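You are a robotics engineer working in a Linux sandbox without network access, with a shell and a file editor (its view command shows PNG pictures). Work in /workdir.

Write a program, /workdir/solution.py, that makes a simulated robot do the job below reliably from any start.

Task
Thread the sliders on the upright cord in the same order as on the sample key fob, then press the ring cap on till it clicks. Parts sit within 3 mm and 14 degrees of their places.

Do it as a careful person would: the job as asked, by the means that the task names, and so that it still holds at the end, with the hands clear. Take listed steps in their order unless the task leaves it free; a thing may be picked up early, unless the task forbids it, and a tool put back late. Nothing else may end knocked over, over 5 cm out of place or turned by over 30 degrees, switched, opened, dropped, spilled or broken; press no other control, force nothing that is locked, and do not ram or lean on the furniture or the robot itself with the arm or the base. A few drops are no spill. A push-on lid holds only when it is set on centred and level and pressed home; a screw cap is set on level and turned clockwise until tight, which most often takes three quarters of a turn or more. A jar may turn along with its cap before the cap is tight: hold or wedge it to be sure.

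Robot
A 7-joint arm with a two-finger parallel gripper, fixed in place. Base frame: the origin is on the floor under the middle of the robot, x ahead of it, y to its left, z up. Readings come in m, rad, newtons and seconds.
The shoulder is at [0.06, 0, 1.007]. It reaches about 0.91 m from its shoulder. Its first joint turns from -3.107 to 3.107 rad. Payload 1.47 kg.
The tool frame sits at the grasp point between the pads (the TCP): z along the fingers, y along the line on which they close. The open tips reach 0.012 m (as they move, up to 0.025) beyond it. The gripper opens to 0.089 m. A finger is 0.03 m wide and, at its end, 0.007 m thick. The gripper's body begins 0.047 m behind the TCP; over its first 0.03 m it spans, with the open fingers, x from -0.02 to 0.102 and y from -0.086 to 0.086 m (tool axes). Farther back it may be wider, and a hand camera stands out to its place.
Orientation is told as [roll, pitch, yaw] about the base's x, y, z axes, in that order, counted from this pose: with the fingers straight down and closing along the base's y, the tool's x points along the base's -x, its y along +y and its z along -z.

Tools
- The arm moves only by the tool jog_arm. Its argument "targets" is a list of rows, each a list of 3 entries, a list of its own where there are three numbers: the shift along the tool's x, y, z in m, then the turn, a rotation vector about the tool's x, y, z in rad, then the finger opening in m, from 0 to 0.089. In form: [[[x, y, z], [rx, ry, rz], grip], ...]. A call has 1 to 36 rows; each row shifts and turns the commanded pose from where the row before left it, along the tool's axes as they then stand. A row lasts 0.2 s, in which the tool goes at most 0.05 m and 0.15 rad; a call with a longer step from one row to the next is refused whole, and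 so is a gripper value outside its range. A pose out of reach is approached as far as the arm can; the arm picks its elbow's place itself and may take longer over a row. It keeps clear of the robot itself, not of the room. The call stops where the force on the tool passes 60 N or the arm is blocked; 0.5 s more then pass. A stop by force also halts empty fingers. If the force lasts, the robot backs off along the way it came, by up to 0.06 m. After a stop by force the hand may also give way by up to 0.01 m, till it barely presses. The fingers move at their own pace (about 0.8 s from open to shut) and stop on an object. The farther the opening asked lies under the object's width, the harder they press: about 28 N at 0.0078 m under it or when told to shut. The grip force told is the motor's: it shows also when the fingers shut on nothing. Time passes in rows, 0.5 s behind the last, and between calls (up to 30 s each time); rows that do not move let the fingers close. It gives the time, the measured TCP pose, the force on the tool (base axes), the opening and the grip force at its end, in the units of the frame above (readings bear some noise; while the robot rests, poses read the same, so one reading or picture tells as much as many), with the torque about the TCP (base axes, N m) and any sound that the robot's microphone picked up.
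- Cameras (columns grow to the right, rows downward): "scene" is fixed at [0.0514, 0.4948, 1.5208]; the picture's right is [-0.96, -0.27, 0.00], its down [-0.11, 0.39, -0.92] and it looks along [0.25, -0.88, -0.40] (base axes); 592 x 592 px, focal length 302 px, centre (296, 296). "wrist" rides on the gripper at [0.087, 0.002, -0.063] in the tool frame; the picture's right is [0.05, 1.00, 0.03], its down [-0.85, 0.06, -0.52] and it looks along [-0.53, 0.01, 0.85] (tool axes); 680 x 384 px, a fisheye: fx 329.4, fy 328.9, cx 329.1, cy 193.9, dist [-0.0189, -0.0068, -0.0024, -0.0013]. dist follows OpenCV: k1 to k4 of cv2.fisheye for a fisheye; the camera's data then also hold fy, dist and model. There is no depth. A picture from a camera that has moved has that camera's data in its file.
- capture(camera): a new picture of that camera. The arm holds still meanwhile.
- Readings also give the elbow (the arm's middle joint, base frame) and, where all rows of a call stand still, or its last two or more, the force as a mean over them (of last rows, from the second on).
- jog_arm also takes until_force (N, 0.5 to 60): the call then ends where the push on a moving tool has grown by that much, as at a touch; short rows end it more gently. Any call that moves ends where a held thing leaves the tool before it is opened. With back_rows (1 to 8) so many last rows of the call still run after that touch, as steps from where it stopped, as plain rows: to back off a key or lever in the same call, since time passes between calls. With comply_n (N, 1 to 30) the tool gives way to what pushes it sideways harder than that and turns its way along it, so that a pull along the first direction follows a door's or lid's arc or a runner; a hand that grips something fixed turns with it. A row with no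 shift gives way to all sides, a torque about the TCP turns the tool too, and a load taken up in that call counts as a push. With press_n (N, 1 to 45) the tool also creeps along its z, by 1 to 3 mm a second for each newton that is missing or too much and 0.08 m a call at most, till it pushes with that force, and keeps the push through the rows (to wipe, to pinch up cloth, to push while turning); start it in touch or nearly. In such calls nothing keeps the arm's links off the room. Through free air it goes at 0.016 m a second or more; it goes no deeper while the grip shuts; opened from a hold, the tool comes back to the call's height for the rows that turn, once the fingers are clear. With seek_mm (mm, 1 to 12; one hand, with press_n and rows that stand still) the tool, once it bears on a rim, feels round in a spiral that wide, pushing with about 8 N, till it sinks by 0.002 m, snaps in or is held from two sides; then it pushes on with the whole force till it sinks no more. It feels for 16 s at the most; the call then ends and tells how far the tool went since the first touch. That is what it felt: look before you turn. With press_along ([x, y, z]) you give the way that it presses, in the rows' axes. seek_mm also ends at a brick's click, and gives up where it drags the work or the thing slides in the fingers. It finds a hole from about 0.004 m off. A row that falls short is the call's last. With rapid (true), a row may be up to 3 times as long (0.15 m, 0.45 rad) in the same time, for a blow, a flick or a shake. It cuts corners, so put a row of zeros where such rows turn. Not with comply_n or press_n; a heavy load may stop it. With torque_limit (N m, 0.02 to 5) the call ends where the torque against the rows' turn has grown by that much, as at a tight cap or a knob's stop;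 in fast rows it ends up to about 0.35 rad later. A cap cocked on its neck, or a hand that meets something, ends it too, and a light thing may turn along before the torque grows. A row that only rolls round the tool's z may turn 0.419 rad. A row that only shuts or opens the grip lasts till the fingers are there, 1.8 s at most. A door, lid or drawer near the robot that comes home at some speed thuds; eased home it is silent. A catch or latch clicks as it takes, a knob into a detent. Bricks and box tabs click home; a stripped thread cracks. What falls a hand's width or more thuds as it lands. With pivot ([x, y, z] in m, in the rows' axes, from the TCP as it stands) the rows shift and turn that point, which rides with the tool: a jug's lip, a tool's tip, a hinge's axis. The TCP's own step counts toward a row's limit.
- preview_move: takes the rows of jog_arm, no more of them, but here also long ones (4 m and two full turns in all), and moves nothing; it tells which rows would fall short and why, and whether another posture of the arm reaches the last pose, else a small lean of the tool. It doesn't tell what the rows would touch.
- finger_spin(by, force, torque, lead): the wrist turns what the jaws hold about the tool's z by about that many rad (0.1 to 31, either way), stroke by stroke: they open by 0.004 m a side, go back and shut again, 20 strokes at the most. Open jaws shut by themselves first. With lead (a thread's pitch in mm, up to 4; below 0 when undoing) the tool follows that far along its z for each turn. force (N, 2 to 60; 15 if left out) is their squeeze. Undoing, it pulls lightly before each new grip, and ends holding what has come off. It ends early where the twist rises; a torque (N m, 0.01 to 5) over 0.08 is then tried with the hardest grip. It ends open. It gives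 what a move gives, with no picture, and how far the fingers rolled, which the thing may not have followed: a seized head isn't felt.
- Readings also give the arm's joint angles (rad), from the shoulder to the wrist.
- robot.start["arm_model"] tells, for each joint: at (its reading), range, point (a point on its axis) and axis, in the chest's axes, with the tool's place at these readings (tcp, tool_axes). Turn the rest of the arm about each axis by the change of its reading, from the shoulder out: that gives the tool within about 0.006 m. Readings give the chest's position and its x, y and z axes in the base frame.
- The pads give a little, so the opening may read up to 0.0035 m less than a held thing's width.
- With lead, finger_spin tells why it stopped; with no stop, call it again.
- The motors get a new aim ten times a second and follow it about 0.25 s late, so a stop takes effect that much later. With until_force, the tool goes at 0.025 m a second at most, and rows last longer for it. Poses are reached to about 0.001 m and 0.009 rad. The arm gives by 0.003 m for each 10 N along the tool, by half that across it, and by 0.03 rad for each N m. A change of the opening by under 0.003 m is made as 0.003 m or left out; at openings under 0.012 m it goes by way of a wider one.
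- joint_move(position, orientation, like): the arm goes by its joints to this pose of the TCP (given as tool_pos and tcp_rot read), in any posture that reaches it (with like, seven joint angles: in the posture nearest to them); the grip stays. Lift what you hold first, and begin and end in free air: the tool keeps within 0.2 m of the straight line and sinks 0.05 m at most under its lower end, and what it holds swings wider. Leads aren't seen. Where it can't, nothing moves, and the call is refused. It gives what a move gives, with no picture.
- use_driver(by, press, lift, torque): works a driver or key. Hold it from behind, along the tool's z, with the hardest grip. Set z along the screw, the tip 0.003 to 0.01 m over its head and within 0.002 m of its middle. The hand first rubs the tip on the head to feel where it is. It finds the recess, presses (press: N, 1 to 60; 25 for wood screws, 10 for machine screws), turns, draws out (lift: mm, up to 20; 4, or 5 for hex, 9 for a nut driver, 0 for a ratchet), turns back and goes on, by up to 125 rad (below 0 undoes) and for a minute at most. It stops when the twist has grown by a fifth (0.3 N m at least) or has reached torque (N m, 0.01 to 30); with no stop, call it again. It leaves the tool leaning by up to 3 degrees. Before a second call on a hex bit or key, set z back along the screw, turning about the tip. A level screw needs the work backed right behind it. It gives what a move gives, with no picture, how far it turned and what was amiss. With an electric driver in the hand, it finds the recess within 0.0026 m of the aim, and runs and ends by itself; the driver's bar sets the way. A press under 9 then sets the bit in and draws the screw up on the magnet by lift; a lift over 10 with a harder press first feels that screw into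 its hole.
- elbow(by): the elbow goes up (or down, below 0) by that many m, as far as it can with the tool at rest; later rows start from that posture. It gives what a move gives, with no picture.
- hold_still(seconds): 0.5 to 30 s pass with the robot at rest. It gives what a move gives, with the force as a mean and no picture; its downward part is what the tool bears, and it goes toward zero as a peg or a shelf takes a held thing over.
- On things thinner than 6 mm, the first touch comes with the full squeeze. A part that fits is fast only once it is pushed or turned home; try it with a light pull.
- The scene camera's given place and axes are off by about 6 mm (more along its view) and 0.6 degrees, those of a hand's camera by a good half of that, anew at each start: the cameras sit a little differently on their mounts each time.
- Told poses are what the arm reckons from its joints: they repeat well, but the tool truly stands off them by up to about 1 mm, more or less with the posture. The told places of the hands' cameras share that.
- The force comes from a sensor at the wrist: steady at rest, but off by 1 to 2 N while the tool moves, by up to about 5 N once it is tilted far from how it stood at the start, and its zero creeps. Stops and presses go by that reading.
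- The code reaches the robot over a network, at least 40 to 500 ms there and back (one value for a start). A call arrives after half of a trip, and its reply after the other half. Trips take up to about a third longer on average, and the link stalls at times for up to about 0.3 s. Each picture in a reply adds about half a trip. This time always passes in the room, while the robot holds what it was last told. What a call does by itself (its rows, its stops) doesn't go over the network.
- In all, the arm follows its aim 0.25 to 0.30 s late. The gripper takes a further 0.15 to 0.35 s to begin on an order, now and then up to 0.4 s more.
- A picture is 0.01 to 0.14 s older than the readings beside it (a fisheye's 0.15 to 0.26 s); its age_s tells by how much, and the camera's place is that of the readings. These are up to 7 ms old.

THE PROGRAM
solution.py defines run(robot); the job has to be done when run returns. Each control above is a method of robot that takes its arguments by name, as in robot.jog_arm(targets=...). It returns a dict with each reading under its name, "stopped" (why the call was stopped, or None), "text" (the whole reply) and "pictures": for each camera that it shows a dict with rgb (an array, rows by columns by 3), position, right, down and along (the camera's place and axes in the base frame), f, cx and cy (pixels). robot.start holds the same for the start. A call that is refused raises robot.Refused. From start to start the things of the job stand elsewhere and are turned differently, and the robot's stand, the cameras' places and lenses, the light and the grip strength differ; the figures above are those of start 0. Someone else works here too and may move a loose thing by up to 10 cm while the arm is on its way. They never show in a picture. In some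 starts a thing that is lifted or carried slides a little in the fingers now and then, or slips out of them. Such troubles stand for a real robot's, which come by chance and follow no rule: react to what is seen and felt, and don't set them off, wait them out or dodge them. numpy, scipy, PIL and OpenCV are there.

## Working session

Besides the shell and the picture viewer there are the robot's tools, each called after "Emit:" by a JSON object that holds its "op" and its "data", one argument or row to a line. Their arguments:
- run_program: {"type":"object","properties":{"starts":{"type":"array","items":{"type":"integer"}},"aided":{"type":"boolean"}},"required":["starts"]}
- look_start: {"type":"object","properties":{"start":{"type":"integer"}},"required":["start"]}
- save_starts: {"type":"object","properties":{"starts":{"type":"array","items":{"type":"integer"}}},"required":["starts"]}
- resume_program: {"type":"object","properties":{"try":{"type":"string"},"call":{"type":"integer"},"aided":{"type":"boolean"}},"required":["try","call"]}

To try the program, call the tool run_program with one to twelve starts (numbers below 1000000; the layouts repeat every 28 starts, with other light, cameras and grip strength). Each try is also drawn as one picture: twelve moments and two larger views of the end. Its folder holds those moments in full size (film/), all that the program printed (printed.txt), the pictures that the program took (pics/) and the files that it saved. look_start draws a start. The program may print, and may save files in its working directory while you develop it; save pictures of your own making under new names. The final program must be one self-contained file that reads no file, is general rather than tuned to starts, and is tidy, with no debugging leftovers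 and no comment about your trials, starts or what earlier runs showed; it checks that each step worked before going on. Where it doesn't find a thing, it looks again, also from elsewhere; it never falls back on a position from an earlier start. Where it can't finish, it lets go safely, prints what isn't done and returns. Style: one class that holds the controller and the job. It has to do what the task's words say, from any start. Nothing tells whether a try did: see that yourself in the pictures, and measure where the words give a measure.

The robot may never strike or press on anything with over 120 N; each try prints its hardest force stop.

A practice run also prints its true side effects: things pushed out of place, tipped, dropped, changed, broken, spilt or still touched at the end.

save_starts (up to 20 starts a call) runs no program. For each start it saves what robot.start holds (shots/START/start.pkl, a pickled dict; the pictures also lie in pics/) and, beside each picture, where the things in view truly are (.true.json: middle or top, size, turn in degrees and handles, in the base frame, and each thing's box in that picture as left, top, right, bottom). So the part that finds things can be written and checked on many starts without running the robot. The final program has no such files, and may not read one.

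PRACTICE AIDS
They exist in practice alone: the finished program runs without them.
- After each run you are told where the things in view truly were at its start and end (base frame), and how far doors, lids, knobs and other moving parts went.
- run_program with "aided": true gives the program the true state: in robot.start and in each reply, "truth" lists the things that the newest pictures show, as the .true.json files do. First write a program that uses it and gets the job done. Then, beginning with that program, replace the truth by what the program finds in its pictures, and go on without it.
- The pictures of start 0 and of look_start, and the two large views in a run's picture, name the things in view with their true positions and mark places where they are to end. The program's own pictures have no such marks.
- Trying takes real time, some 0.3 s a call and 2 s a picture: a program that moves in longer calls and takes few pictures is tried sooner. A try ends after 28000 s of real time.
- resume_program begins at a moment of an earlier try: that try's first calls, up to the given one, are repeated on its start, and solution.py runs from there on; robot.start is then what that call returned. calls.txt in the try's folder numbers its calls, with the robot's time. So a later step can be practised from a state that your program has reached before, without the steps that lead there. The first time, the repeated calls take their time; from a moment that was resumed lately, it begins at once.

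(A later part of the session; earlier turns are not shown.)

```bash
mkdir -p /workdir/src; cd /workdir; cat > src/a_geom.py <<'E'
"""Threads sliders onto an upright cord in the sample's order and presses the ring cap on."""
from types import SimpleNamespace as Record

import cv2
import numpy as np
from scipy import ndimage
from scipy.optimize import least_squares
from scipy.spatial.transform import Rotation

MM = 0.001
UP = np.array([0.0, 0.0, 1.0])
FINGERS_DOWN = np.diag([-1.0, 1.0, -1.0])


# ---------------------------------------------------------------- geometry

def turn(vector):
    return cv2.Rodrigues(np.array(vector, float))[0]


def turn_of(matrix):
    return Rotation.from_matrix(matrix).as_rotvec()


def heading(yaw):
    return np.array([np.cos(yaw), np.sin(yaw), 0.0])


def bearing(vector):
    return float(np.arctan2(vector[1], vector[0]))


def wrap(angle, period=2 * np.pi):
    return (angle + period / 2) % period - period / 2


def unit(vectors):
    return vectors / np.maximum(np.linalg.norm(vectors, axis=-1, keepdims=True), 1e-12)


def level_gap(a, b):
    return float(np.hypot(a[0] - b[0], a[1] - b[1]))


def at_height(point, z):
    return np.array([point[0], point[1], z])


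def tool_axes(yaw, lean=0.0):
    """Tool axes with the camera facing along yaw; lean swings the fingers that way."""
    return turn(UP * yaw) @ turn([0, -lean, 0]) @ FINGERS_DOWN


# ---------------------------------------------------------------- camera

def make_view(picture):
    axes = np.array([picture["right"], picture["down"], picture["along"]], float).T
    axes = Rotation.from_matrix(axes).as_matrix()
    place = np.array(picture["position"], float)
    return Record(rgb=np.asarray(picture["rgb"])[..., :3].astype(np.float32),
                  pos=place, axes=axes, told_pos=place, told_axes=axes,
                  focal=np.array([picture["f"], picture.get("fy", picture["f"])]),
                  centre=np.array([picture["cx"], picture["cy"]]),
                  dist=np.array(picture["dist"], float))


def remount(view, error):
    """Corrects a view's pose by the mount error (shift and turn, in camera axes)."""
    view.pos = view.told_pos + view.told_axes @ error[:3]
    view.axes = view.told_axes @ turn(error[3:])
    return view


def lens_gain(view, angle):
    return np.polyval([*view.dist[::-1], 1.0], np.minimum(angle, 1.3) ** 2)


def project(view, points):
    local = (np.asarray(points) - view.pos) @ view.axes
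    off_axis = np.maximum(np.hypot(local[..., 0], local[..., 1]), 1e-12)
    angle = np.arctan2(off_axis, local[..., 2])
    radius = angle * lens_gain(view, angle)
    return local[..., :2] * (radius / off_axis)[..., None] * view.focal + view.centre


def colours(view, pixels, image=None):
    pixels = np.asarray(pixels, np.float32)
    grid = pixels if pixels.ndim == 3 else pixels.reshape(1, -1, 2)
    image = view.rgb if image is None else image
    found = cv2.remap(image, grid, None, cv2.INTER_LINEAR, borderMode=cv2.BORDER_REPLICATE)
    return found.reshape(pixels.shape[:-1] + image.shape[2:])


def in_picture(view, pixels, margin=1):
    size = np.array(view.rgb.shape[1::-1])
    inside = ((pixels >= margin) & (pixels <= size - 1 - margin)).all(-1)
    return inside & (np.linalg.norm((pixels - view.centre) / view.focal, axis=-1) < 0.97)


def level_grid(centre, half, step):
    """Points of a level square; columns run along x, rows along y."""
    ticks = np.arange(-half, half + step / 2, step)
    x, y = np.meshgrid(ticks, ticks)
    return np.stack([x, y, 0 * x], -1) + centre


def upright_grid(view, foot, half, height, step):
    """Points of an upright sheet through foot that faces the camera; rows run upward."""
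    across = unit(np.cross(UP, foot - view.pos))
    side, rise = np.meshgrid(np.arange(-half, half + step / 2, step), np.arange(0, height, step))
    return foot + side[..., None] * across + rise[..., None] * UP


def unwarp(view, grid):
    pixels = project(view, grid)
    return colours(view, pixels), in_picture(view, pixels)


def bench_white(view):
    """The colour of the white bench top in this view."""
    pixels = view.rgb[::4, ::4].reshape(-1, 3)
    light = pixels.mean(1)
    return np.median(pixels[light > 0.8 * np.percentile(light, 97)], axis=0)


def disc(radius):
    return cv2.getStructuringElement(cv2.MORPH_ELLIPSE, (2 * radius + 1, 2 * radius + 1))


def opened(mask, radius):
    return cv2.morphologyEx(mask.astype(np.uint8), cv2.MORPH_OPEN, disc(radius)) > 0


def closed(mask, radius):
    return cv2.morphologyEx(mask.astype(np.uint8), cv2.MORPH_CLOSE, disc(radius)) > 0


def grown(mask, radius):
    return cv2.dilate(mask.astype(np.uint8), disc(radius)) > 0


def blobs(mask, least):
    count, labels, stats, _ = cv2.connectedComponentsWithStats(mask.astype(np.uint8))
    return [labels == i for i in range(1, count) if stats[i, cv2.CC_STAT_AREA] >= least]


def hull_mask(mask):
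    hull = cv2.convexHull(cv2.findNonZero(mask.astype(np.uint8)))
    return cv2.fillConvexPoly(np.zeros(mask.shape, np.uint8), hull, 1) > 0


def oblong(mask, grid):
    """The smallest rectangle round a blob of a level grid; yaw is that of its long side."""
    step = grid[0, 1, 0] - grid[0, 0, 0]
    (x, y), (a, b), degrees = cv2.minAreaRect(cv2.findNonZero(mask.astype(np.uint8)))
    return Record(pos=grid[0, 0] + np.array([x, y, 0]) * step,
                  size=(np.array([max(a, b), min(a, b)]) + 1) * step,
                  yaw=np.radians(degrees) + (np.pi / 2 if b > a else 0),
                  fill=mask.sum() / ((a + 1) * (b + 1)))

E
cat > src/b_bench.py <<'E'

# ---------------------------------------------------------------- the bench and its fixtures

def bench_height(first, second, heights):
    """The height of the level plane on which two views agree best, and how well they do."""
    middle = (first.pos + second.pos) / 2
    scores = []
    for z in heights:
        drop = middle[2] - z
        grid = level_grid(at_height(middle, z), 1.2 * drop, drop / 150)
        (a, seen_a), (b, seen_b) = unwarp(first, grid), unwarp(second, grid)
        seen = ~grown(~(seen_a & seen_b), 6)
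        a, b = (cv2.GaussianBlur(p.mean(2), (0, 0), 1) - cv2.GaussianBlur(p.mean(2), (0, 0), 4)
                for p in (a, b))
        scores.append(unit(a[seen]) @ unit(b[seen]))
    return float(heights[np.argmax(scores)]), max(scores)


def find_fixtures(view, z, half=0.7, step=0.002):
    """Felt trays with wooden rims, bare grey blocks and wooden blocks at about height z."""
    grid = level_grid(at_height(view.pos, z), half, step)
    image, seen = unwarp(view, grid)
    image = cv2.GaussianBlur(image, (0, 0), 0.7) / bench_white(view)
    light = image.mean(2)
    warmth = (image[..., 0] - image[..., 2]) / (light + 0.05)
    wood = seen & (warmth > 0.25) & (light > 0.2) & (image[..., 1] > image[..., 2])
    grey = seen & (warmth < 0.12) & (warmth > -0.38) & (light > 0.2) & (light < 0.66)
    dark = ~seen | (light < 0.2)
    cells = lambda length: max(1, round(length / step))
    found = []
    for blob in blobs(opened(grey, cells(0.006)), 0.003 / step ** 2):
        hull = hull_mask(blob)
        thing = oblong(hull, grid)
        if thing.fill < 0.8 or blob.sum() < 0.7 * hull.sum() or thing.size[0] > 0.27:
            continue
        border = grown(hull, cells(0.006)) & ~grown(hull, cells(0.002))
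        rimmed = grown(wood, cells(0.006))[border].mean()
        thing.whole = grown(opened(dark, cells(0.004)), cells(0.004))[border].mean() < 0.15
        if rimmed > 0.55 and thing.size[1] > 0.07:
            thing.kind = "tray"
        elif rimmed < 0.55 and 0.07 < thing.size[0] < 0.15 and 0.05 < thing.size[1] < 0.12:
            thing.kind = "stand"
        else:
            continue
        found.append(thing)
    for blob in blobs(closed(opened(wood, cells(0.006)), cells(0.012)), 0.0012 / step ** 2):
        near = wood & grown(blob, cells(0.03))
        parts = [b for b in blobs(closed(near, 1), 1) if (b & blob).any()]
        hull = hull_mask(np.any(parts, axis=0))
        thing = oblong(hull, grid)
        if 0.055 < thing.size[0] < 0.14 and 0.035 < thing.size[1] < 0.11 and thing.fill > 0.7:
            border = grown(hull, cells(0.006)) & ~hull
            thing.kind, thing.whole = "sample", dark[border].mean() < 0.1
            found.append(thing)
    for thing in found:
        thing.slant = level_gap(thing.pos, view.pos) / (view.pos[2] - z)
    return found

E
cat > /tmp/t1.py <<'E'
import pickle,json,os,time
exec(open('src/a_geom.py').read()+open('src/b_bench.py').read())
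for s in sorted(map(int,os.listdir('shots'))):
    d=pickle.load(open(f'shots/{s}/start.pkl','rb'))
    T=json.load(open(f'shots/{s}/pics/000_wrist.true.json'))['things']
    z=[t for t in T if t['name']=='ring cap'][0]['foot_top_z'][0]
    v=make_view(d['pictures']['wrist']); t0=time.time()
    F=find_fixtures(v,z+.003)
    print(s,' | '.join('%s%s %.2f,%.2f %dx%d'%(f.kind[:3],'' if f.whole else '?',*f.pos[:2],*f.size*1e3) for f in F))
print(time.time()-t0)
E
python3 /tmp/t1.py
```

```text
0 tra 0.60,-0.39 140x111 | sta 0.65,-0.26 110x100 | tra 0.63,-0.08 191x120 | tra 0.84,0.30 76x76 | sam? 0.70,-0.61 79x74
1 sta 0.73,-0.57 148x119 | sta? 0.32,-0.52 128x50 | tra 0.56,-0.32 144x101 | sta 0.61,-0.18 102x94 | tra 0.58,0.05 179x121 | sam 0.56,-0.54 90x88
2 tra 0.62,-0.40 142x112 | sta 0.69,-0.28 96x88 | tra 0.65,-0.05 199x108 | tra 0.84,0.31 113x84 | sam 0.72,-0.63 92x92
3 sta? 0.82,-0.72 82x52 | sta? 0.76,-0.68 88x87 | tra 0.60,-0.41 152x114 | sta 0.66,-0.27 98x94 | tra 0.87,0.30 114x72 | sam 0.58,-0.61 85x82
4 tra 0.57,-0.46 147x104 | tra 0.56,-0.09 190x123 | sam 0.53,-0.62 110x86
5 sta? 0.83,-0.52 128x70 | tra 0.63,-0.23 148x117 | tra 0.60,0.15 185x109 | sam 0.69,-0.44 106x92
6 tra 0.70,0.18 156x106 | sta 0.57,0.32 103x96 | tra 0.38,0.41 208x110 | sam 0.86,0.10 105x85
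7 sta 0.73,-0.09 103x100 | tra 0.65,0.11 208x117 | tra 0.84,0.51 127x78 | sam 0.67,-0.46 103x102
8 tra 0.71,-0.20 140x109 | sta 0.91,-0.09 73x67 | sta 0.76,-0.06 96x92 | tra 0.69,0.13 179x119 | sam? 0.76,-0.42 109x55 | sam 1.00,-0.23 73x52
9 tra 0.60,-0.43 143x110 | sta 0.62,-0.26 114x94 | tra 0.57,-0.06 195x124 | sam? 0.63,-0.59 124x81
10 tra 0.67,-0.23 131x114 | sta 0.66,-0.08 106x97 | tra 0.61,0.15 187x119 | tra 0.77,0.52 122x81 | sta 0.76,0.73 116x72 | sam 0.68,-0.41 110x86
11 tra 0.52,-0.48 142x108 | sta 0.57,-0.30 112x106 | tra 0.54,-0.11 201x120 | sam 0.47,-0.65 93x85 | sam 0.76,0.25 118x92
12 sta? 0.66,-0.67 146x104 | tra 0.46,-0.40 141x110 | sta 0.56,-0.24 96x86 | tra 0.54,-0.02 194x119 | sam 0.53,-0.56 93x79
13 tra 0.60,-0.40 134x116 | sta 0.65,-0.27 122x100 | tra 0.59,-0.04 184x116
14 tra 0.46,-0.42 134x106 | tra 0.52,-0.04 190x113 | sam 0.49,-0.56 91x85
15 tra 0.66,-0.30 142x99 | sta 0.70,-0.18 100x96
16 tra 0.49,-0.34 153x121 | tra? 0.59,0.01 198x110 | sam 0.49,-0.53 93x88
17 tra 0.60,-0.47 127x109 | sta 0.68,-0.29 100x84 | tra 0.61,-0.05 185x122 | sam 0.66,-0.63 84x80 | sam 0.62,-0.52 126x47 | sam 0.58,-0.42 127x71 | sam 0.84,0.24 72x40
18 tra 0.60,-0.43 142x121 | sta 0.61,-0.27 96x92 | tra 0.56,-0.07 184x123 | tra 0.79,0.31 98x78 | sam? 0.63,-0.62 87x83
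19 tra 0.58,-0.40 142x120 | sta 0.65,-0.23 98x96 | tra 0.57,-0.03 198x118 | tra 0.82,0.35 127x76 | sam 0.64,-0.58 112x87
20 tra 0.49,-0.41 146x121 | sta 0.58,-0.28 102x102 | tra 0.54,-0.09 215x118 | tra 0.79,0.30 122x82 | sam 0.55,-0.65 101x96
21 tra 0.53,-0.31 147x110 | sta 0.58,-0.15 98x96 | tra 0.53,0.06 189x107 | tra 0.78,0.41 84x78 | sam 0.59,-0.52 92x86
22 tra 0.67,-0.36 157x106 | tra 0.71,0.06 199x118 | sam 0.71,-0.52 100x88
23 tra 0.48,-0.48 153x118 | sta 0.54,-0.32 119x98 | tra 0.48,-0.16 188x120 | sta 0.80,0.44 144x61 | sam 0.42,-0.65 110x75
24 tra 0.54,-0.40 140x116 | sta 0.64,-0.24 100x92 | tra 0.56,-0.04 202x114 | sam 0.65,-0.59 102x93
25 tra 0.55,-0.39 145x110 | sta 0.63,-0.25 100x94 | tra 0.58,-0.04 213x120 | sam 0.55,-0.56 106x82
26 tra 0.51,-0.41 137x117 | sta 0.55,-0.27 112x98 | tra 0.51,-0.06 179x117 | tra 0.79,0.29 93x73 | sam 0.44,-0.61 88x76
27 tra 0.58,-0.24 133x111 | tra 0.51,0.08 182x120 | sam 0.61,-0.42 113x72
28 tra 0.60,-0.38 139x106 | sta 0.66,-0.25 94x92 | tra 0.63,-0.07 194x118 | sam 0.70,-0.61 84x81
29 sta? 0.73,-0.57 143x114 | tra 0.56,-0.32 145x104 | sta 0.62,-0.18 90x90 | tra 0.59,0.04 182x122 | tra 0.86,0.39 126x76 | sam 0.57,-0.55 89x85
30 tra 0.62,-0.40 142x115 | sta 0.69,-0.28 108x96 | tra 0.65,-0.05 201x112 | tra? 0.84,0.31 124x89 | sta 0.80,0.49 122x88 | sam 0.86,0.34 96x70 | sam 0.86,0.60 102x36
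34 tra 0.70,0.18 154x106 | sta 0.57,0.32 99x99 | tra 0.38,0.40 205x109 | sam 0.86,0.10 112x79Traceback (most recent call last):
  File "/tmp/t1.py", line 6, in <module>
    z=[t for t in T if t['name']=='ring cap'][0]['foot_top_z'][0]
      ~~~~~~~~~~~~~~~~~~~~~~~~~~~~~~~~~~~~~~~^^^
IndexError: list index out of range
```

```bash
cd /workdir; cat > src/f_arm.py <<'E'

# ---------------------------------------------------------------- the arm's model

def make_arm(start):
    """Joint axes and link lengths in the base frame."""
    model = start["arm_model"]
    origin, chest = np.array(start["chest position"]), np.array(start["chest axes"])
    points = origin + np.array(model["point"]) @ chest
    axes = unit(np.array(model["axis"]) @ chest)
    tcp = origin + np.array(model["tcp"]) @ chest
    return Record(at=np.array(model["at"]), limits=np.array(model["range"]), points=points,
                  axes=axes, tcp=tcp, tool=(np.array(model["tool_axes"]) @ chest).T,
                  shoulder=points[1],
                  span=np.linalg.norm(points[3] - points[1]) + np.linalg.norm(points[5] - points[3]),
                  hand=(tcp - points[5]) @ axes[6],
                  crank=np.linalg.norm(np.cross(tcp - points[5], axes[6])))


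def spare_reach(arm, pos, axes):
    """How much farther the wrist could stretch at this tool pose."""
    local = (pos - arm.hand * axes[:, 2] - arm.shoulder) @ axes
    return arm.span - np.hypot(np.hypot(local[0], local[1]) - arm.crank, local[2])


def forward(arm, joints):
    """Tool place, tool axes and Jacobian at these joint angles."""
    rot, shift, points, axes = np.eye(3), np.zeros(3), [], []
    for point, axis, angle in zip(arm.points, arm.axes, joints - arm.at):
        points.append(rot @ point + shift)
        axes.append(rot @ axis)
        rot = rot @ turn(axis * angle)
        shift = points[-1] - rot @ point
    pos = rot @ arm.tcp + shift
    return pos, rot @ arm.tool, np.hstack([np.cross(axes, pos - np.array(points)), axes]).T


def posture(arm, pos, axes):
    """Joint angles with the elbow up that reach this pose, or None."""
    azimuth = bearing(pos - arm.shoulder)
    twist = wrap(azimuth - bearing(axes[:, 1]) - np.pi / 2)
    moving = [0, 1, 3, 4, 5, 6]
    for swivel in np.sign(twist) * np.array([0.0, 0.4, 0.8]):
        joints = np.array([azimuth - swivel / 2, 0.5, swivel, 1.4, 0.0, 1.3, twist])
        for _ in range(40):
            place, tool, jacobian = forward(arm, joints)
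            miss = np.r_[pos - place, turn_of(axes @ tool.T)]
            if np.abs(miss).max() < 1e-4:
                if (np.abs(joints - arm.limits.mean(1)) < np.ptp(arm.limits, axis=1) / 2 - 0.12).all():
                    return joints
                break
            change = np.linalg.lstsq(jacobian[:, moving], miss, rcond=None)[0]
            joints[moving] += change * min(1.0, 0.3 / np.abs(change).max())
    return None

E
cat > src/g_ctrl.py <<'E'

# ---------------------------------------------------------------- controller and job

WIDE_OPEN = 0.089
REACH_MARGIN = 0.012


class FobThreader:
    def __init__(self, robot):
        self.robot = robot
        self.arm = make_arm(robot.start)
        self.note(robot.start)
        self.aim_pos, self.aim_axes = self.pos, self.axes
        self.grip = min(self.width, WIDE_OPEN)
        view = make_view(robot.start["pictures"]["wrist"])
        self.eye = (view.pos - self.pos) @ self.axes
        self.mount_error = np.zeros(6)
        self.safe_z = self.pos[2]
        self.views = []

    # ------------------------------------------------------------ moving and looking

    def note(self, reply):
        self.reply = reply
        self.pos = np.array(reply["tool_pos"])
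        self.axes = Rotation.from_euler("xyz", reply["tcp_rot"]).as_matrix() @ FINGERS_DOWN
        self.force = np.array(reply.get("mean force", reply["force"]))
        self.width = reply["gripper_width"]

    def move(self, pos=None, axes=None, grip=None, step=0.04, rest=0, **options):
        """Goes straight to a pose; tells whether it got there without a stop."""
        pos = self.aim_pos if pos is None else pos
        axes = self.aim_axes if axes is None else axes
        self.grip = self.grip if grip is None else float(np.clip(grip, 0, WIDE_OPEN))
        shift, swing = pos - self.aim_pos, turn_of(self.aim_axes.T @ axes)
        count = max(1, int(np.ceil(max(np.linalg.norm(shift) / step, np.linalg.norm(swing) / 0.14))))
        rows = [[(shift @ self.aim_axes @ turn(swing * i / count) / count).tolist(),
                 (swing / count).tolist(), self.grip] for i in range(count)]
        rows += [[[0, 0, 0], [0, 0, 0], self.grip]] * rest
        self.aim_pos, self.aim_axes = pos, axes
        for first in range(0, len(rows), 36):
            self.note(self.robot.jog_arm(targets=rows[first:first + 36], **options))
            if self.reply["stopped"]:
                self.aim_pos, self.aim_axes = self.pos, self.axes
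                return False
        return True

    def within_reach(self, pos, axes):
        """The place itself, or the nearest one toward the robot that the arm reaches."""
        inward = heading(bearing(self.arm.shoulder - pos))
        for pull in np.arange(0, 0.5, 0.002):
            if spare_reach(self.arm, pos + pull * inward, axes) >= REACH_MARGIN:
                break
        return pos + pull * inward

    def overhead(self, pos, axes):
        return self.within_reach(at_height(pos, max(pos[2], self.safe_z)), axes)

    def rise(self):
        if self.aim_pos[2] < self.safe_z - MM:
            self.move(self.overhead(self.aim_pos, self.aim_axes))

    def travel(self, pos, axes, grip=None):
        """Goes to a pose over everything on the bench, and arrives with the elbow up."""
        self.rise()
        pos = self.within_reach(pos, axes)
        above = self.overhead(pos, axes)
        joints = posture(self.arm, above, axes)
        like = {} if joints is None else {"like": joints.tolist()}
        angles = Rotation.from_matrix(axes @ FINGERS_DOWN).as_euler("xyz")
        self.note(self.robot.joint_move(position=above.tolist(), orientation=angles.tolist(), **like))
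        print("jm", self.reply["t"], np.round((self.pos-above)/MM,1), None if joints is None else np.round(np.array(self.reply["joint angles"])-joints,2), self.reply["joint angles"], self.reply["stopped"])  #DBG
        self.aim_pos, self.aim_axes = above, axes
        if np.linalg.norm(pos - above) > MM or grip not in (None, self.grip):
            self.move(pos, grip=grip)

    def look(self):
        view = make_view(self.robot.capture(camera="wrist")["pictures"]["wrist"])
        view.tool_pos, view.tool_axes, view.width = self.pos, self.axes, self.width
        return remount(view, self.mount_error)

    def look_down(self, spot, height):
        """A picture from straight above a spot, with the fingers on its far side."""
        axes = tool_axes(bearing(self.arm.shoulder - spot), -0.35)
        self.travel(spot + height * UP - axes @ self.eye, axes)
        return self.look()

E
cat > dev/rec.py <<'E'


_run = run
def run(robot):
    import pickle, traceback, time
    log = [("start", {}, dict(robot.start))]
    class Rec:
        start = robot.start
        Refused = robot.Refused
        def tag(self, *a):
            log.append(("tag", a, None))
        def __getattr__(self, name):
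            def call(**kw):
                try:
                    r = getattr(robot, name)(**kw)
                except robot.Refused as e:
                    log.append((name, kw, "REFUSED " + str(e))); raise
                log.append((name, kw, dict(r)))
                return r
            return call
    try:
        _run(Rec())
    except Exception:
        traceback.print_exc(file=__import__("sys").stdout)
    finally:
        pickle.dump(log, open("log.pkl", "wb"))
        open("out.txt", "w").write("".join(_out))
_out = []
def print(*a, **k):
    _out.append(" ".join(str(x) for x in a) + "\n")
E
cat > /tmp/job.py <<'E'
    def job(self):
        self.travel(self.pos, tool_axes(bearing(self.arm.shoulder - self.pos), -0.35), grip=0.02)
        az = bearing(self.pos - self.arm.shoulder)
        views = [self.look_down(at_height(self.arm.shoulder + 0.58 * heading(az + d), self.safe_z), 0.09) for d in (-0.08, 0.08)]
        z, q = bench_height(*views, self.safe_z - np.arange(0.15, 0.6, 0.015))
        z, q = bench_height(*views, z + np.arange(-0.014, 0.015, 0.002))
        print('bench', z, q)
        self.safe_z = z + 0.21
        F = [f for v in views for f in find_fixtures(v, z)]
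        def show(F): print(' | '.join('%s%s %.3f,%.3f %dx%d %.1f' % (f.kind[:3], '' if f.whole else '?', *f.pos[:2], *f.size * 1e3, np.degrees(f.yaw)) for f in F))
        show(F)
        near = lambda F, k, p: min([f for f in F if f.kind == k], key=lambda f: level_gap(f.pos, p))
        st = near(F, 'stand', self.arm.shoulder)
        self.robot.tag('stand')
        v = self.look_down(st.pos, 0.33)
        F2 = find_fixtures(v, z + 0.022, .1, .0007); show(F2)
        F3 = find_fixtures(v, z); show(F3)
        st = near(F2, 'stand', st.pos)
        yaw = bearing(self.arm.shoulder - st.pos); yaw += wrap(st.yaw + np.pi / 2 - yaw, np.pi)
        tip = at_height(st.pos, z + 0.125)
        self.robot.tag('cord', st, yaw, z)
        self.travel(tip + 0.085 * UP, tool_axes(yaw), grip=WIDE_OPEN); self.look()
        for dy, lean, off in [(0, -.5, (0, 0, .03)), (0, 0, (0, 0, .025)), (.8, 0, (0, 0, .025)), (np.pi / 2, 0, (0, 0, .025)), (np.pi / 2, 0, (.045, 0, .025)),
                              (0, 0, (.03, .05, .03)), (0, 0, (.03, -.05, .03)), (-.8, 0, (0, 0, .025)), (-np.pi / 2, 0, (0, 0, .025)), (-np.pi / 2, 0, (.045, 0, .025))]:
            axes = tool_axes(yaw + dy, lean)
            self.move(self.within_reach(tip + turn(UP * (yaw + dy)) @ np.array(off), axes), axes, rest=2); self.look()
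            print(self.reply['joint angles'])
        trays = sorted([f for f in F3 if f.kind == 'tray'], key=lambda f: level_gap(f.pos, st.pos))[:2]
        self.robot.tag('trays', trays)
        for t in trays:
            v = self.look_down(t.pos, 0.28); G = find_fixtures(v, z); show(G); F += G
        sa = min([f for f in F if f.kind == 'sample'], key=lambda f: f.slant)
        self.robot.tag('sample', sa)
        v = self.look_down(sa.pos, 0.33)
        G = find_fixtures(v, z + .018, .1, .001); show(G); sa = near(G, 'sample', sa.pos)
        self.robot.tag('sample2', sa)
        az = bearing(sa.pos - self.arm.shoulder)
        for d in (-0.5, 0.5):
            axes = tool_axes(az + d, 0.45)
            eye = at_height(sa.pos - 0.16 * heading(az + d), z + 0.16)
            self.travel(eye - axes @ self.eye, axes); self.look()
        self.rise()


def run(robot):
    FobThreader(robot).job()
E
cat src/a_geom.py src/b_bench.py src/f_arm.py src/g_ctrl.py /tmp/job.py dev/rec.py > solution.py
```

```text
(no output)
```

Emit:
{"op": "run_program", "data": {
  "starts": [5,22],
  "aided": true
}}

```text
start 5: the program ran to its end; ended at 74 s after 50 calls; force stops 0; side effects: none; picture: runs/007_start5/film.png
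truly, at the start (base frame, m): silver grooved slider middle [0.564, 0.208, 0.802], turned 43.0 degrees; teal ceramic slider middle [0.647, 0.1, 0.803], turned -70.0 degrees; white ceramic slider middle [0.619, 0.19, 0.803], turned -57.0 degrees; copper crystal slider middle [0.618, -0.222, 0.805], turned -15.0 degrees; red ceramic slider middle [0.677, -0.191, 0.803], turned -53.0 degrees; teal ceramic slider middle [0.57, 0.146, 0.803], turned 46.0 degrees; silver grooved slider middle [0.642, -0.268, 0.801], turned -23.0 degrees; ring cap middle [0.608, -0.268, 0.809], turned 49.0 degrees; findings tray middle [0.636, -0.233, 0.797], turned -98.0 degrees; upright leather cord middle [0.657, -0.09, 0.86], turned -85.0 degrees; sample key fob middle [0.679, -0.428, 0.862], turned -69.0 degrees
truly, at the end (base frame, m): copper crystal slider middle [0.618, -0.222, 0.805], turned -15.0 degrees; red ceramic slider middle [0.677, -0.191, 0.803], turned -53.0 degrees; silver grooved slider middle [0.642, -0.268, 0.801], turned -23.0 degrees; ring cap middle [0.608, -0.268, 0.809], turned 49.0 degrees; sample key fob middle [0.679, -0.428, 0.862], turned -69.0 degrees; gift box lid middle [0.803, -0.485, 0.817], turned -88.0 degrees; gift box middle [0.803, -0.485, 0.806], turned -88.0 degrees; findings tray middle [0.636, -0.233, 0.797], turned -98.0 degrees; leather bangle middle [0.841, -0.357, 0.799], turned 30.0 degrees; leather bangle middle [0.887, -0.254, 0.799], turned -92.0 degrees; upright leather cord middle [0.657, -0.09, 0.86], turned -85.0 degrees; turntable switch middle [0.982, -0.413, 0.82], slid to 0.0 (shut 0.0, open 0.023); polishing cloth middle [0.838, -0.107, 0.793], its own corners [[0.763, -0.056, 0.793], [0.788, -0.176, 0.794], [0.91,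 -0.157, 0.793], [0.885, -0.036, 0.793]], 100% lying open
truly, parts that move: turntable switch slides from 0 (shut) to 23 (open) mm: 0 at the start, 0 to 0 on the way, 0 at the end; turntable plate turns from 0 (shut) to 360 (open) degrees: 0 at the start, 0 to 0 on the way, 0 at the end

start 22: the program ran to its end; ended at 74 s after 53 calls; force stops 0; side effects: none; picture: runs/007_start22/film.png
truly, at the start (base frame, m): teal ceramic slider middle [0.685, -0.314, 0.82], turned 179.0 degrees; white ceramic slider middle [0.703, 0.013, 0.82], turned -165.0 degrees; copper crystal slider middle [0.661, -0.394, 0.822], turned -99.0 degrees; red ceramic slider middle [0.681, 0.063, 0.82], turned -157.0 degrees; teal ceramic slider middle [0.743, 0.07, 0.82], turned 10.0 degrees; silver grooved slider middle [0.625, -0.391, 0.819], turned 43.0 degrees; ring cap middle [0.639, -0.327, 0.827], turned 70.0 degrees
truly, at the end (base frame, m): teal ceramic slider middle [0.685, -0.314, 0.82], turned 179.0 degrees; white ceramic slider middle [0.703, 0.013, 0.82], turned -165.0 degrees; copper crystal slider middle [0.661, -0.394, 0.822], turned -99.0 degrees; red ceramic slider middle [0.681, 0.063, 0.82], turned -157.0 degrees; teal ceramic slider middle [0.743, 0.07, 0.82], turned 10.0 degrees; silver grooved slider middle [0.625, -0.391, 0.819], turned 43.0 degrees; ring cap middle [0.639, -0.327, 0.827], turned 70.0 degrees; sample key fob middle [0.696, -0.524, 0.882], turned -92.0 degrees; findings tray middle [0.669, -0.358, 0.814], turned -102.0 degrees; gift box lid middle [0.823, -0.541, 0.833], turned -74.0 degrees; gift box middle [0.823, -0.541, 0.823], turned -74.0 degrees; leather bangle middle [0.931, -0.506, 0.816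], turned 25.0 degrees; leather bangle middle [0.917, -0.351, 0.816], turned -107.0 degrees; upright leather cord middle [0.73, -0.16, 0.88], turned -92.0 degrees
truly, parts that move: turntable switch slides from 0 (shut) to 23 (open) mm: 0 at the start, 0 to 0 on the way, 0 at the end
```

```bash
cd /workdir; for d in $(ls -d runs/* | tail -2); do echo $d; cat $d/out.txt | cut -c1-200; done
```

```text
runs/007_start22
jm 3.5 [-0.4  0.4  0.2] [-0.02  0.    0.   -0.    0.01  0.   -0.01] [0.48, -0.906, 0.005, 2.203, 0.012, 1.497, -0.012] None
jm 7.2 [ 0.2  0.  -0.6] [-0.  0.  0. -0. -0.  0.  0.] [0.426, -0.096, 0.005, 1.625, -0.007, 1.267, 0.017] None
jm 11.1 [ 0.6 -0.7  0. ] [-0.1   0.    0.09  0.    0.01  0.   -0.01] [0.494, -0.098, 0.087, 1.627, 0.007, 1.264, 0.007] None
bench 0.8190000000000002 0.8751177
tra 0.672,-0.355 152x112 77.7 | sta 0.735,-0.164 120x92 90.0 | tra 0.714,0.065 199x125 64.8 | tra 0.676,-0.337 113x110 77.9 | sta 0.737,-0.166 126x92 90.0 | tra 0.715,0.065 199x123 64.8
jm 16.7 [ 0.2 -1.7 -0.8] [ 0.01  0.01 -0.01 -0.01  0.01  0.   -0.  ] [-0.218, 0.267, -0.014, 1.571, 0.005, 0.956, 0.009] None
sta 0.733,-0.159 100x86 90.0
tra 0.672,-0.357 160x115 77.9 | sta 0.732,-0.159 108x92 90.0 | tra 0.713,0.065 200x126 65.2 | sam? 0.699,-0.534 114x82 90.0
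jm 18.8 [ 0.4 -0.3 -0.2] [-0.01 -0.    0.02  0.01 -0.01 -0.01  0.  ] [-0.241, 0.744, 0.019, 0.798, -0.012, 1.6, -0.229] None
[-0.333, 0.44, 0.091, 1.625, 0.154, 0.604, -0.368]
[-0.237, 0.843, 0.012, 0.799, -0.01, 1.497, -0.23]
[-0.29, 0.843, 0.133, 0.803, -0.099, 1.497, -0.995]
[-0.339, 0.857, 0.246, 0.792, -0.183, 1.51, -1.737]
[-0.4, 0.853, 0.239, 0.796, -0.178, 1.508, -1.799]
[-0.312, 0.834, -0.002, 0.801, 0.002, 1.504, -0.314]
[-0.176, 0.677, 0.016, 1.066, -0.01, 1.396, -0.162]
[-0.18, 0.852, -0.12, 0.787, 0.089, 1.506, 0.539]
[-0.131, 0.857, -0.232, 0.787, 0.176, 1.51, 1.272]
[-0.066, 0.845, -0.229, 0.808, 0.171, 1.503, 1.337]
jm 48.1 [-0.3  0.5 -0.7] [ 0.03 -0.   -0.03  0.01  0.01 -0.01 -0.01] [-0.49, 0.314, -0.031, 1.581, 0.01, 0.895, 0.003] None
tra 0.670,-0.357 162x115 77.8 | sta 0.730,-0.158 136x96 90.0 | tra? 0.704,0.048 152x126 64.8 | sam? 0.681,-0.507 86x55 63.4
jm 52.1 [-0.3  1.  -0.2] [-0.01 -0.    0.01  0.    0.   -0.    0.  ] [0.103, 0.134, 0.009, 1.819, -0.005, 0.836, 0.017] None
sta 0.733,-0.166 124x90 90.0 | tra 0.713,0.063 201x127 65.1 | sam 0.681,-0.278 118x40 180.0
jm 57.2 [ 0.7  1.3 -0.1] [-0.    0.    0.01 -0.01 -0.01  0.01  0.  ] [-0.679, 0.777, 0.014, 0.782, -0.016, 1.236, 0.012] None
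sam 0.699,-0.523 87x77 87.9
jm 61.9 [-0.3  0.   0.2] [-0.01 -0.01  0.03  0.01 -0.02 -0.01  0.01] [-0.607, 0.829, 0.028, 0.796, -0.29, 1.148, -2.475] None
jm 71.0 [-0.1 -0.3 -0.1] [ 0.02 -0.   -0.05  0.    0.04  0.   -0.02] [-0.77, 0.824, -0.051, 0.805, 0.319, 1.154, 2.452] None
runs/007_start5
jm 3.6 [-0.2  0.  -0.3] [ 0.02 -0.   -0.02  0.   -0.02  0.    0.01] [-0.754, -0.482, -0.019, 2.271, -0.017, 1.004, 0.014] None
jm 6.9 [ 0.2 -0.2 -0.3] [ 0. -0.  0.  0. -0. -0.  0.] [-0.846, -0.131, 0.0, 1.955, -0.007, 0.967, 0.014] None
jm 9.2 [-1.1 -0.9 -0.4] [-0.08 -0.    0.07  0.    0.01 -0.   -0.01] [-0.763, -0.131, 0.068, 1.955, 0.005, 0.969, 0.005] None
bench 0.7958000000000001 0.7146316
tra 0.645,-0.232 148x121 81.3 | sta 0.668,-0.083 126x102 90.0 | sam 0.706,-0.428 107x92 20.6 | tra 0.643,-0.232 150x123 81.3 | sta 0.662,-0.087 126x100 90.0 | tra? 0.606,0.153 183x110 108.4 | sam? 0.6
jm 13.0 [-0.5 -0.2  0.1] [-0.07 -0.    0.07  0.    0.   -0.   -0.01] [-0.208, -0.021, 0.072, 1.979, 0.0, 0.831, 0.005] None
sta 0.657,-0.090 96x85 95.7
tra 0.637,-0.235 149x123 81.0 | sta 0.656,-0.091 107x92 94.4 | tra 0.601,0.149 188x113 109.3 | sam 0.679,-0.444 109x84 110.6
jm 15.9 [-0.3  0.6  0.4] [ 0.   -0.    0.    0.01 -0.   -0.    0.  ] [-0.148, 0.454, 0.0, 1.325, -0.002, 1.361, -0.248] None
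[-0.232, 0.185, 0.066, 2.051, 0.276, 0.438, -0.494]
[-0.143, 0.469, -0.007, 1.471, -0.002, 1.201, -0.248]
[-0.239, 0.473, 0.115, 1.47, -0.058, 1.204, -1.016]
[-0.33, 0.478, 0.234, 1.471, -0.117, 1.203, -1.752]
[-0.377, 0.527, 0.215, 1.396, -0.115, 1.229, -1.826]
[-0.22, 0.415, -0.031, 1.538, 0.012, 1.19, -0.351]
[-0.093, 0.325, 0.019, 1.669, -0.007, 1.15, -0.171]
[-0.061, 0.471, -0.113, 1.473, 0.051, 1.199, 0.52]
[0.028, 0.478, -0.23, 1.473, 0.113, 1.203, 1.251]
[0.094, 0.442, -0.215, 1.525, 0.098, 1.183, 1.332]
jm 47.0 [-0.3 -0.1  0.3] [ 0.08  0.   -0.08 -0.    0.01  0.   -0.01] [-0.3, 0.054, -0.08, 1.984, 0.005, 0.756, 0.003] None
tra 0.639,-0.234 151x123 81.0 | sta 0.657,-0.090 132x98 90.0 | tra? 0.604,0.145 170x112 108.4 | sam? 0.685,-0.449 124x81 111.8 | sam 0.629,0.072 129x45 19.1
jm 51.8 [ 1.2 -1.2  0.9] [ 0.    0.   -0.   -0.01  0.    0.01 -0.01] [0.283, -0.148, -0.005, 2.206, -0.003, 0.738, 0.009] None
sta 0.660,-0.101 124x92 90.0 | tra 0.601,0.144 191x114 109.0
jm 57.1 [-0.5 -1.6 -0.9] [ 0.01  0.01 -0.02 -0.01  0.02  0.01 -0.01] [-0.578, 0.555, -0.023, 1.196, 0.017, 1.045, 0.002] None
sta 0.761,-0.484 94x60 90.0 | sam 0.682,-0.430 85x75 111.0
jm 61.0 [0.7 0.2 0.2] [-0.03  0.    0.05 -0.01 -0.03  0.01  0.02] [-0.541, 0.538, 0.047, 1.333, -0.346, 0.92, -2.379] None
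jm 70.0 [-0.5  0.1 -0.2] [ 0.03  0.   -0.05 -0.    0.03  0.01 -0.02] [-0.684, 0.56, -0.047, 1.299, 0.349, 0.939, 2.367] None
```

Emit:
{"op": "run_program", "data": {
  "starts": [8,15,18,25,62],
  "aided": true
}}

```text
start 8: the program ran to its end; ended at 71 s after 50 calls; force stops 0; side effects: none; picture: runs/008_start8/film.png
truly, at the start (base frame, m): silver grooved slider middle [0.678, -0.185, 0.8], turned 95.0 degrees; teal ceramic slider middle [0.741, -0.165, 0.801], turned 124.0 degrees; white ceramic slider middle [0.697, 0.193, 0.801], turned -21.0 degrees; copper crystal slider middle [0.653, 0.177, 0.803], turned 87.0 degrees; red ceramic slider middle [0.714, 0.101, 0.801], turned -140.0 degrees; teal ceramic slider middle [0.671, 0.141, 0.801], turned 122.0 degrees; silver grooved slider middle [0.699, -0.162, 0.8], turned -62.0 degrees; ring cap middle [0.738, -0.223, 0.807], turned 13.0 degrees; upright leather cord middle [0.758, -0.057, 0.852], turned -85.0 degrees; blue ceramic slider middle [0.68, 0.075, 0.801], turned -77.0 degrees; findings tray middle [0.708, -0.197, 0.797], turned -101.0 degrees; bead tray middle [0.696, 0.127, 0.797], turned -77.0 degrees
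truly, at the end (base frame, m): silver grooved slider middle [0.678, -0.185, 0.8], turned 95.0 degrees; teal ceramic slider middle [0.741, -0.165, 0.801], turned 124.0 degrees; red ceramic slider middle [0.714, 0.101, 0.801], turned -140.0 degrees; silver grooved slider middle [0.699, -0.162, 0.8], turned -62.0 degrees; ring cap middle [0.738, -0.223, 0.807], turned 13.0 degrees; sample key fob middle [0.76, -0.404, 0.854], turned -53.0 degrees; gift box lid middle [0.892, -0.457, 0.816], turned -106.0 degrees; gift box middle [0.892, -0.457, 0.805], turned -106.0 degrees; findings tray middle [0.708, -0.197, 0.797], turned -101.0 degrees; leather bangle middle [1.009, -0.368, 0.798], turned 54.0 degrees; upright leather cord middle [0.758, -0.057, 0.852], turned -85.0 degrees; leather bangle middle [0.982, -0.228, 0.798], turned -17.0 degrees; turntable switch middle [1.069, -0.257, 0.82], slid to 0.0 (shut 0.0, open 0.024)
truly, parts that move: turntable switch slides from 0 (shut) to 24 (open) mm: 0 at the start, 0 to 0 on the way, 0 at the end

start 15: the program ran to its end; ended at 14 s after 9 calls; force stops 0; side effects: none; picture: runs/008_start15/film.png
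truly, at the start (base frame, m): teal ceramic slider middle [0.668, -0.304, 0.819], turned -160.0 degrees; white ceramic slider middle [0.692, 0.072, 0.819], turned -100.0 degrees; copper crystal slider middle [0.689, -0.329, 0.821], turned 83.0 degrees; red ceramic slider middle [0.645, 0.0, 0.819], turned 41.0 degrees; silver grooved slider middle [0.624, -0.338, 0.818], turned -80.0 degrees; ring cap middle [0.616, -0.292, 0.825], turned -128.0 degrees
truly, at the end (base frame, m): silver grooved slider middle [0.659, 0.033, 0.818], turned -110.0 degrees; teal ceramic slider middle [0.668, -0.304, 0.819], turned -160.0 degrees; white ceramic slider middle [0.692, 0.072, 0.819], turned -100.0 degrees; copper crystal slider middle [0.689, -0.329, 0.821], turned 83.0 degrees; red ceramic slider middle [0.645, 0.0, 0.819], turned 41.0 degrees; teal ceramic slider middle [0.665, -0.042, 0.819], turned -166.0 degrees; silver grooved slider middle [0.624, -0.338, 0.818], turned -80.0 degrees; ring cap middle [0.616, -0.292, 0.825], turned -128.0 degrees
Traceback (most recent call last):
  File "solution.py", line 427, in run
    _run(Rec())
    ~~~~^^^^^^^
  File "solution.py", line 405, in run
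    FobThreader(robot).job()
    ~~~~~~~~~~~~~~~~~~~~~~^^
  File "solution.py", line 372, in job
    st = near(F, 'stand', self.arm.shoulder)
  File "solution.py", line 371, in <lambda>
    near = lambda F, k, p: min([f for f in F if f.kind == k], key=lambda f: level_gap(f.pos, p))
                           ~~~^^^^^^^^^^^^^^^^^^^^^^^^^^^^^^^^^^^^^^^^^^^^^^^^^^^^^^^^^^^^^^^^^^
ValueError: min() iterable argument is empty

start 18: the program ran to its end; ended at 46 s after 31 calls; force stops 0; side effects: none; picture: runs/008_start18/film.png
truly, at the start (base frame, m): teal ceramic slider middle [0.554, -0.146, 0.814], turned 63.0 degrees; white ceramic slider middle [0.618, -0.397, 0.814], turned -138.0 degrees; copper crystal slider middle [0.547, -0.012, 0.816], turned 66.0 degrees; red ceramic slider middle [0.605, -0.029, 0.814], turned 134.0 degrees; teal ceramic slider middle [0.531, -0.036, 0.814], turned -120.0 degrees; ring cap middle [0.616, -0.44, 0.82], turned 9.0 degrees; upright leather cord middle [0.615, -0.273, 0.869], turned -89.0 degrees
truly, at the end (base frame, m): copper crystal slider middle [0.547, -0.012, 0.816], turned 66.0 degrees; red ceramic slider middle [0.605, -0.029, 0.814], turned 134.0 degrees; teal ceramic slider middle [0.531, -0.036, 0.814], turned -120.0 degrees; blue ceramic slider middle [0.516, -0.098, 0.814], turned -122.0 degrees; bead tray middle [0.563, -0.072, 0.809], turned -122.0 degrees
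Traceback (most recent call last):
  File "solution.py", line 427, in run
    _run(Rec())
    ~~~~^^^^^^^
  File "solution.py", line 405, in run
    FobThreader(robot).job()
    ~~~~~~~~~~~~~~~~~~~~~~^^
  File "solution.py", line 391, in job
    sa = min([f for f in F if f.kind == 'sample'], key=lambda f: f.slant)
ValueError: min() iterable argument is empty

start 25: the program ran to its end; ended at 66 s after 53 calls; force stops 0; side effects: none; picture: runs/008_start25/film.png
truly, at the start (base frame, m): silver grooved slider middle [0.548, 0.019, 0.818], turned -101.0 degrees; teal ceramic slider middle [0.561, -0.05, 0.819], turned 38.0 degrees; white ceramic slider middle [0.575, -0.108, 0.819], turned -176.0 degrees; copper crystal slider middle [0.573, -0.433, 0.821], turned 113.0 degrees; red ceramic slider middle [0.589, -0.353, 0.819], turned -176.0 degrees; teal ceramic slider middle [0.618, 0.032, 0.819], turned -172.0 degrees; silver grooved slider middle [0.538, -0.348, 0.818], turned 14.0 degrees; ring cap middle [0.552, -0.401, 0.825], turned -162.0 degrees; blue ceramic slider middle [0.543, -0.082, 0.819], turned -102.0 degrees; bead tray middle [0.579, -0.034, 0.814], turned -102.0 degrees; upright leather cord middle [0.632, -0.242, 0.871], turned -95.0 degrees; findings tray middle [0.552, -0.39, 0.814], turned -88.0 degrees
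truly, at the end (base frame, m): teal ceramic slider middle [0.561, -0.05, 0.819], turned 38.0 degrees; white ceramic slider middle [0.575, -0.108, 0.819], turned -176.0 degrees; copper crystal slider middle [0.573, -0.433, 0.821], turned 113.0 degrees; red ceramic slider middle [0.589, -0.353, 0.819], turned -176.0 degrees; teal ceramic slider middle [0.618, 0.032, 0.819], turned -172.0 degrees; silver grooved slider middle [0.538, -0.348, 0.818], turned 14.0 degrees; ring cap middle [0.552, -0.401, 0.825], turned -162.0 degrees; sample key fob middle [0.553, -0.545, 0.873], turned -89.0 degrees; findings tray middle [0.552, -0.39, 0.814], turned -88.0 degrees; gift box lid middle [0.739, -0.662, 0.835], turned -105.0 degrees; gift box middle [0.739, -0.662, 0.824], turned -105.0 degrees; leather bangle middle [0.775, -0.55, 0.816], turned 1.0 degrees; upright leather cord middle [0.632, -0.242, 0.871], turned -95.0 degrees; leather bangle middle [0.84, -0.48, 0.816], turned -17.0 degrees; polishing cloth middle [0.807, -0.289, 0.81], its own corners [[0.742, -0.226, 0.81], [0.747, -0.349, 0.811], [0.87, -0.351, 0.81], [0.865, -0.228, 0.81]], 100% lying open; turntable switch middle [0.911, -0.53, 0.838], slid to 0.0 (shut 0.0, open 0.025)
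truly, parts that move: turntable switch slides from 0 (shut) to 25 (open) mm: 0 at the start, 0 to 0 on the way, 0 at the end

start 62: the program ran to its end; ended at 17 s after 11 calls; force stops 0; side effects: none; picture: runs/008_start62/film.png
truly, at the start (base frame, m): teal ceramic slider middle [0.446, 0.386, 0.809], turned 151.0 degrees; white ceramic slider middle [0.706, 0.208, 0.809], turned -39.0 degrees; red ceramic slider middle [0.353, 0.455, 0.809], turned 43.0 degrees; teal ceramic slider middle [0.367, 0.371, 0.809], turned 118.0 degrees; bead tray middle [0.383, 0.404, 0.804], turned -27.0 degrees
truly, at the end (base frame, m): silver grooved slider middle [0.332, 0.393, 0.808], turned 93.0 degrees; teal ceramic slider middle [0.446, 0.386, 0.809], turned 151.0 degrees; white ceramic slider middle [0.706, 0.208, 0.809], turned -39.0 degrees; copper crystal slider middle [0.681, 0.195, 0.811], turned 45.0 degrees; red ceramic slider middle [0.353, 0.455, 0.809], turned 43.0 degrees; teal ceramic slider middle [0.367, 0.371, 0.809], turned 118.0 degrees; silver grooved slider middle [0.693, 0.162, 0.808], turned -100.0 degrees; ring cap middle [0.735, 0.193, 0.815], turned -70.0 degrees
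Traceback (most recent call last):
  File "solution.py", line 427, in run
    _run(Rec())
    ~~~~^^^^^^^
  File "solution.py", line 405, in run
    FobThreader(robot).job()
    ~~~~~~~~~~~~~~~~~~~~~~^^
  File "solution.py", line 377, in job
    st = near(F2, 'stand', st.pos)
  File "solution.py", line 371, in <lambda>
    near = lambda F, k, p: min([f for f in F if f.kind == k], key=lambda f: level_gap(f.pos, p))
                           ~~~^^^^^^^^^^^^^^^^^^^^^^^^^^^^^^^^^^^^^^^^^^^^^^^^^^^^^^^^^^^^^^^^^^
ValueError: min() iterable argument is empty
```

```bash
cd /workdir; for d in runs/008*; do echo $d; grep -v -E "^jm|^\[" $d/out.txt | cut -c1-170 | sed -n '1p;3,4p;7,12p'; done
cat > dev/util.py <<'E'
import pickle,glob,os,sys,time,re
def load_src(files=None):
    return ''.join(open(f).read() for f in (files or sorted(glob.glob('/workdir/src/*.py'))))
exec(load_src())
def load(run):
    """views of a run, each with .tag, .truth"""
    log=pickle.load(open(run+'/log.pkl','rb')); V=[]; tag=('start',); last=log[0][2]; n=0
    for name,kw,r in log:
        if name=='tag': tag=kw; continue
        if name!='start': n+=1
        if isinstance(r,str): continue
        if 'tool_pos' in r: last=r
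        if 'wrist' in r.get('pictures',{}):
            v=make_view(r['pictures']['wrist']); v.tag=tag; v.truth=r.get('truth'); v.call=n
            v.tool_pos=np.array(last['tool_pos']); v.tool_axes=Rotation.from_euler('xyz',last['tcp_rot']).as_matrix()@FINGERS_DOWN; v.width=last['gripper_width']
            V.append(v)
    return V
def truth(V,name):
    return [t for v in V for t in (v.truth or []) if name in t['name']]
def u8(im): return np.ascontiguousarray(np.clip(im,0,255).astype(np.uint8))
def sheet(ims,cols,path='/workdir/dev/a.png'):
    ims=[u8(i if i.ndim==3 else np.dstack([i]*3)) for i in ims]
    h=max(i.shape[0] for i in ims); w=max(i.shape[1] for i in ims)
    ims=[np.pad(i,((0,h-i.shape[0]),(0,w-i.shape[1]),(0,0))) for i in ims]
    while len(ims)%cols: ims.append(ims[0]*0)
    cv2.imwrite(path,np.vstack([np.hstack(ims[i:i+cols]) for i in range(0,len(ims),cols)])[:,:,::-1])
def crop(v,c,r,size=200,pts=(),text=None,gamma=1):
    k=size/(2*r); M=np.array([[k,0,size/2-k*c[0]],[0,k,size/2-k*c[1]]])
    im=u8(255*(np.clip(cv2.warpAffine(v.rgb,M,(size,size),flags=cv2.INTER_CUBIC),0,255)/255)**gamma)
    for P,col in zip(pts,[(0,255,0),(255,0,255),(255,255,0),(0,255,255)]):
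        for p in np.reshape(P,(-1,2)):
            q=np.round(M@[p[0],p[1],1]).astype(int)
            if 0<=q[0]<size and 0<=q[1]<size: im[q[1],q[0]]=col
    if text: cv2.putText(im,text,(2,11),0,.38,(255,255,0),1)
    return im
E
cat > /tmp/t2.py <<'E'
exec(open('dev/util.py').read())
ims=[];im2=[]
for run in sorted(glob.glob('runs/00[78]_*')):
    V=load(run); t=truth(V,'upright')[0]; tip=at_height(t['centre'],t['foot_top_z'][1])
    ims+=[crop(v,project(v,tip-.01*UP),60,160) for v in V if v.tag[0]=='cord']
    t=truth(V,'sample')[0]
    for v in V:
        if v.tag[0]=='sample2': im2.append(unwarp(v,upright_grid(v,at_height(t['centre'],t['foot_top_z'][0]),.0217,.16,.00035))[0][::-1])
sheet(ims,11); sheet(im2,14,'dev/b.png')
E
python3 /tmp/t2.py
```

```text
runs/008_start15
bench 0.8064000000000002 0.9016811
runs/008_start18
bench 0.8022000000000001 0.85636425
sta? 0.252,0.015 128x77 90.0

runs/008_start25
bench 0.8219000000000002 0.7896963
sta 0.638,-0.241 84x73 85.2
tra 0.556,-0.385 146x112 90.0 | sta 0.637,-0.241 92x81 85.6 | tra 0.583,-0.037 214x121 78.4 | sam 0.553,-0.558 116x70 90.0
sam 0.556,-0.546 75x66 90.0
runs/008_start62
bench 0.7952000000000001 0.8882479


runs/008_start8
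bench 0.8042000000000002 0.9096153
sta 0.760,-0.058 84x72 95.2
tra 0.713,-0.196 141x117 78.7 | sta 0.760,-0.057 94x78 90.0 | tra 0.699,0.124 179x126 103.8 | sam 0.773,-0.424 132x84 121.0
sam 0.763,-0.406 74x65 126.9Traceback (most recent call last):
  File "/tmp/t2.py", line 4, in <module>
    V=load(run); t=truth(V,'upright')[0]; tip=at_height(t['centre'],t['foot_top_z'][1])
                   ~~~~~~~~~~~~~~~~~~^^^
IndexError: list index out of range
```

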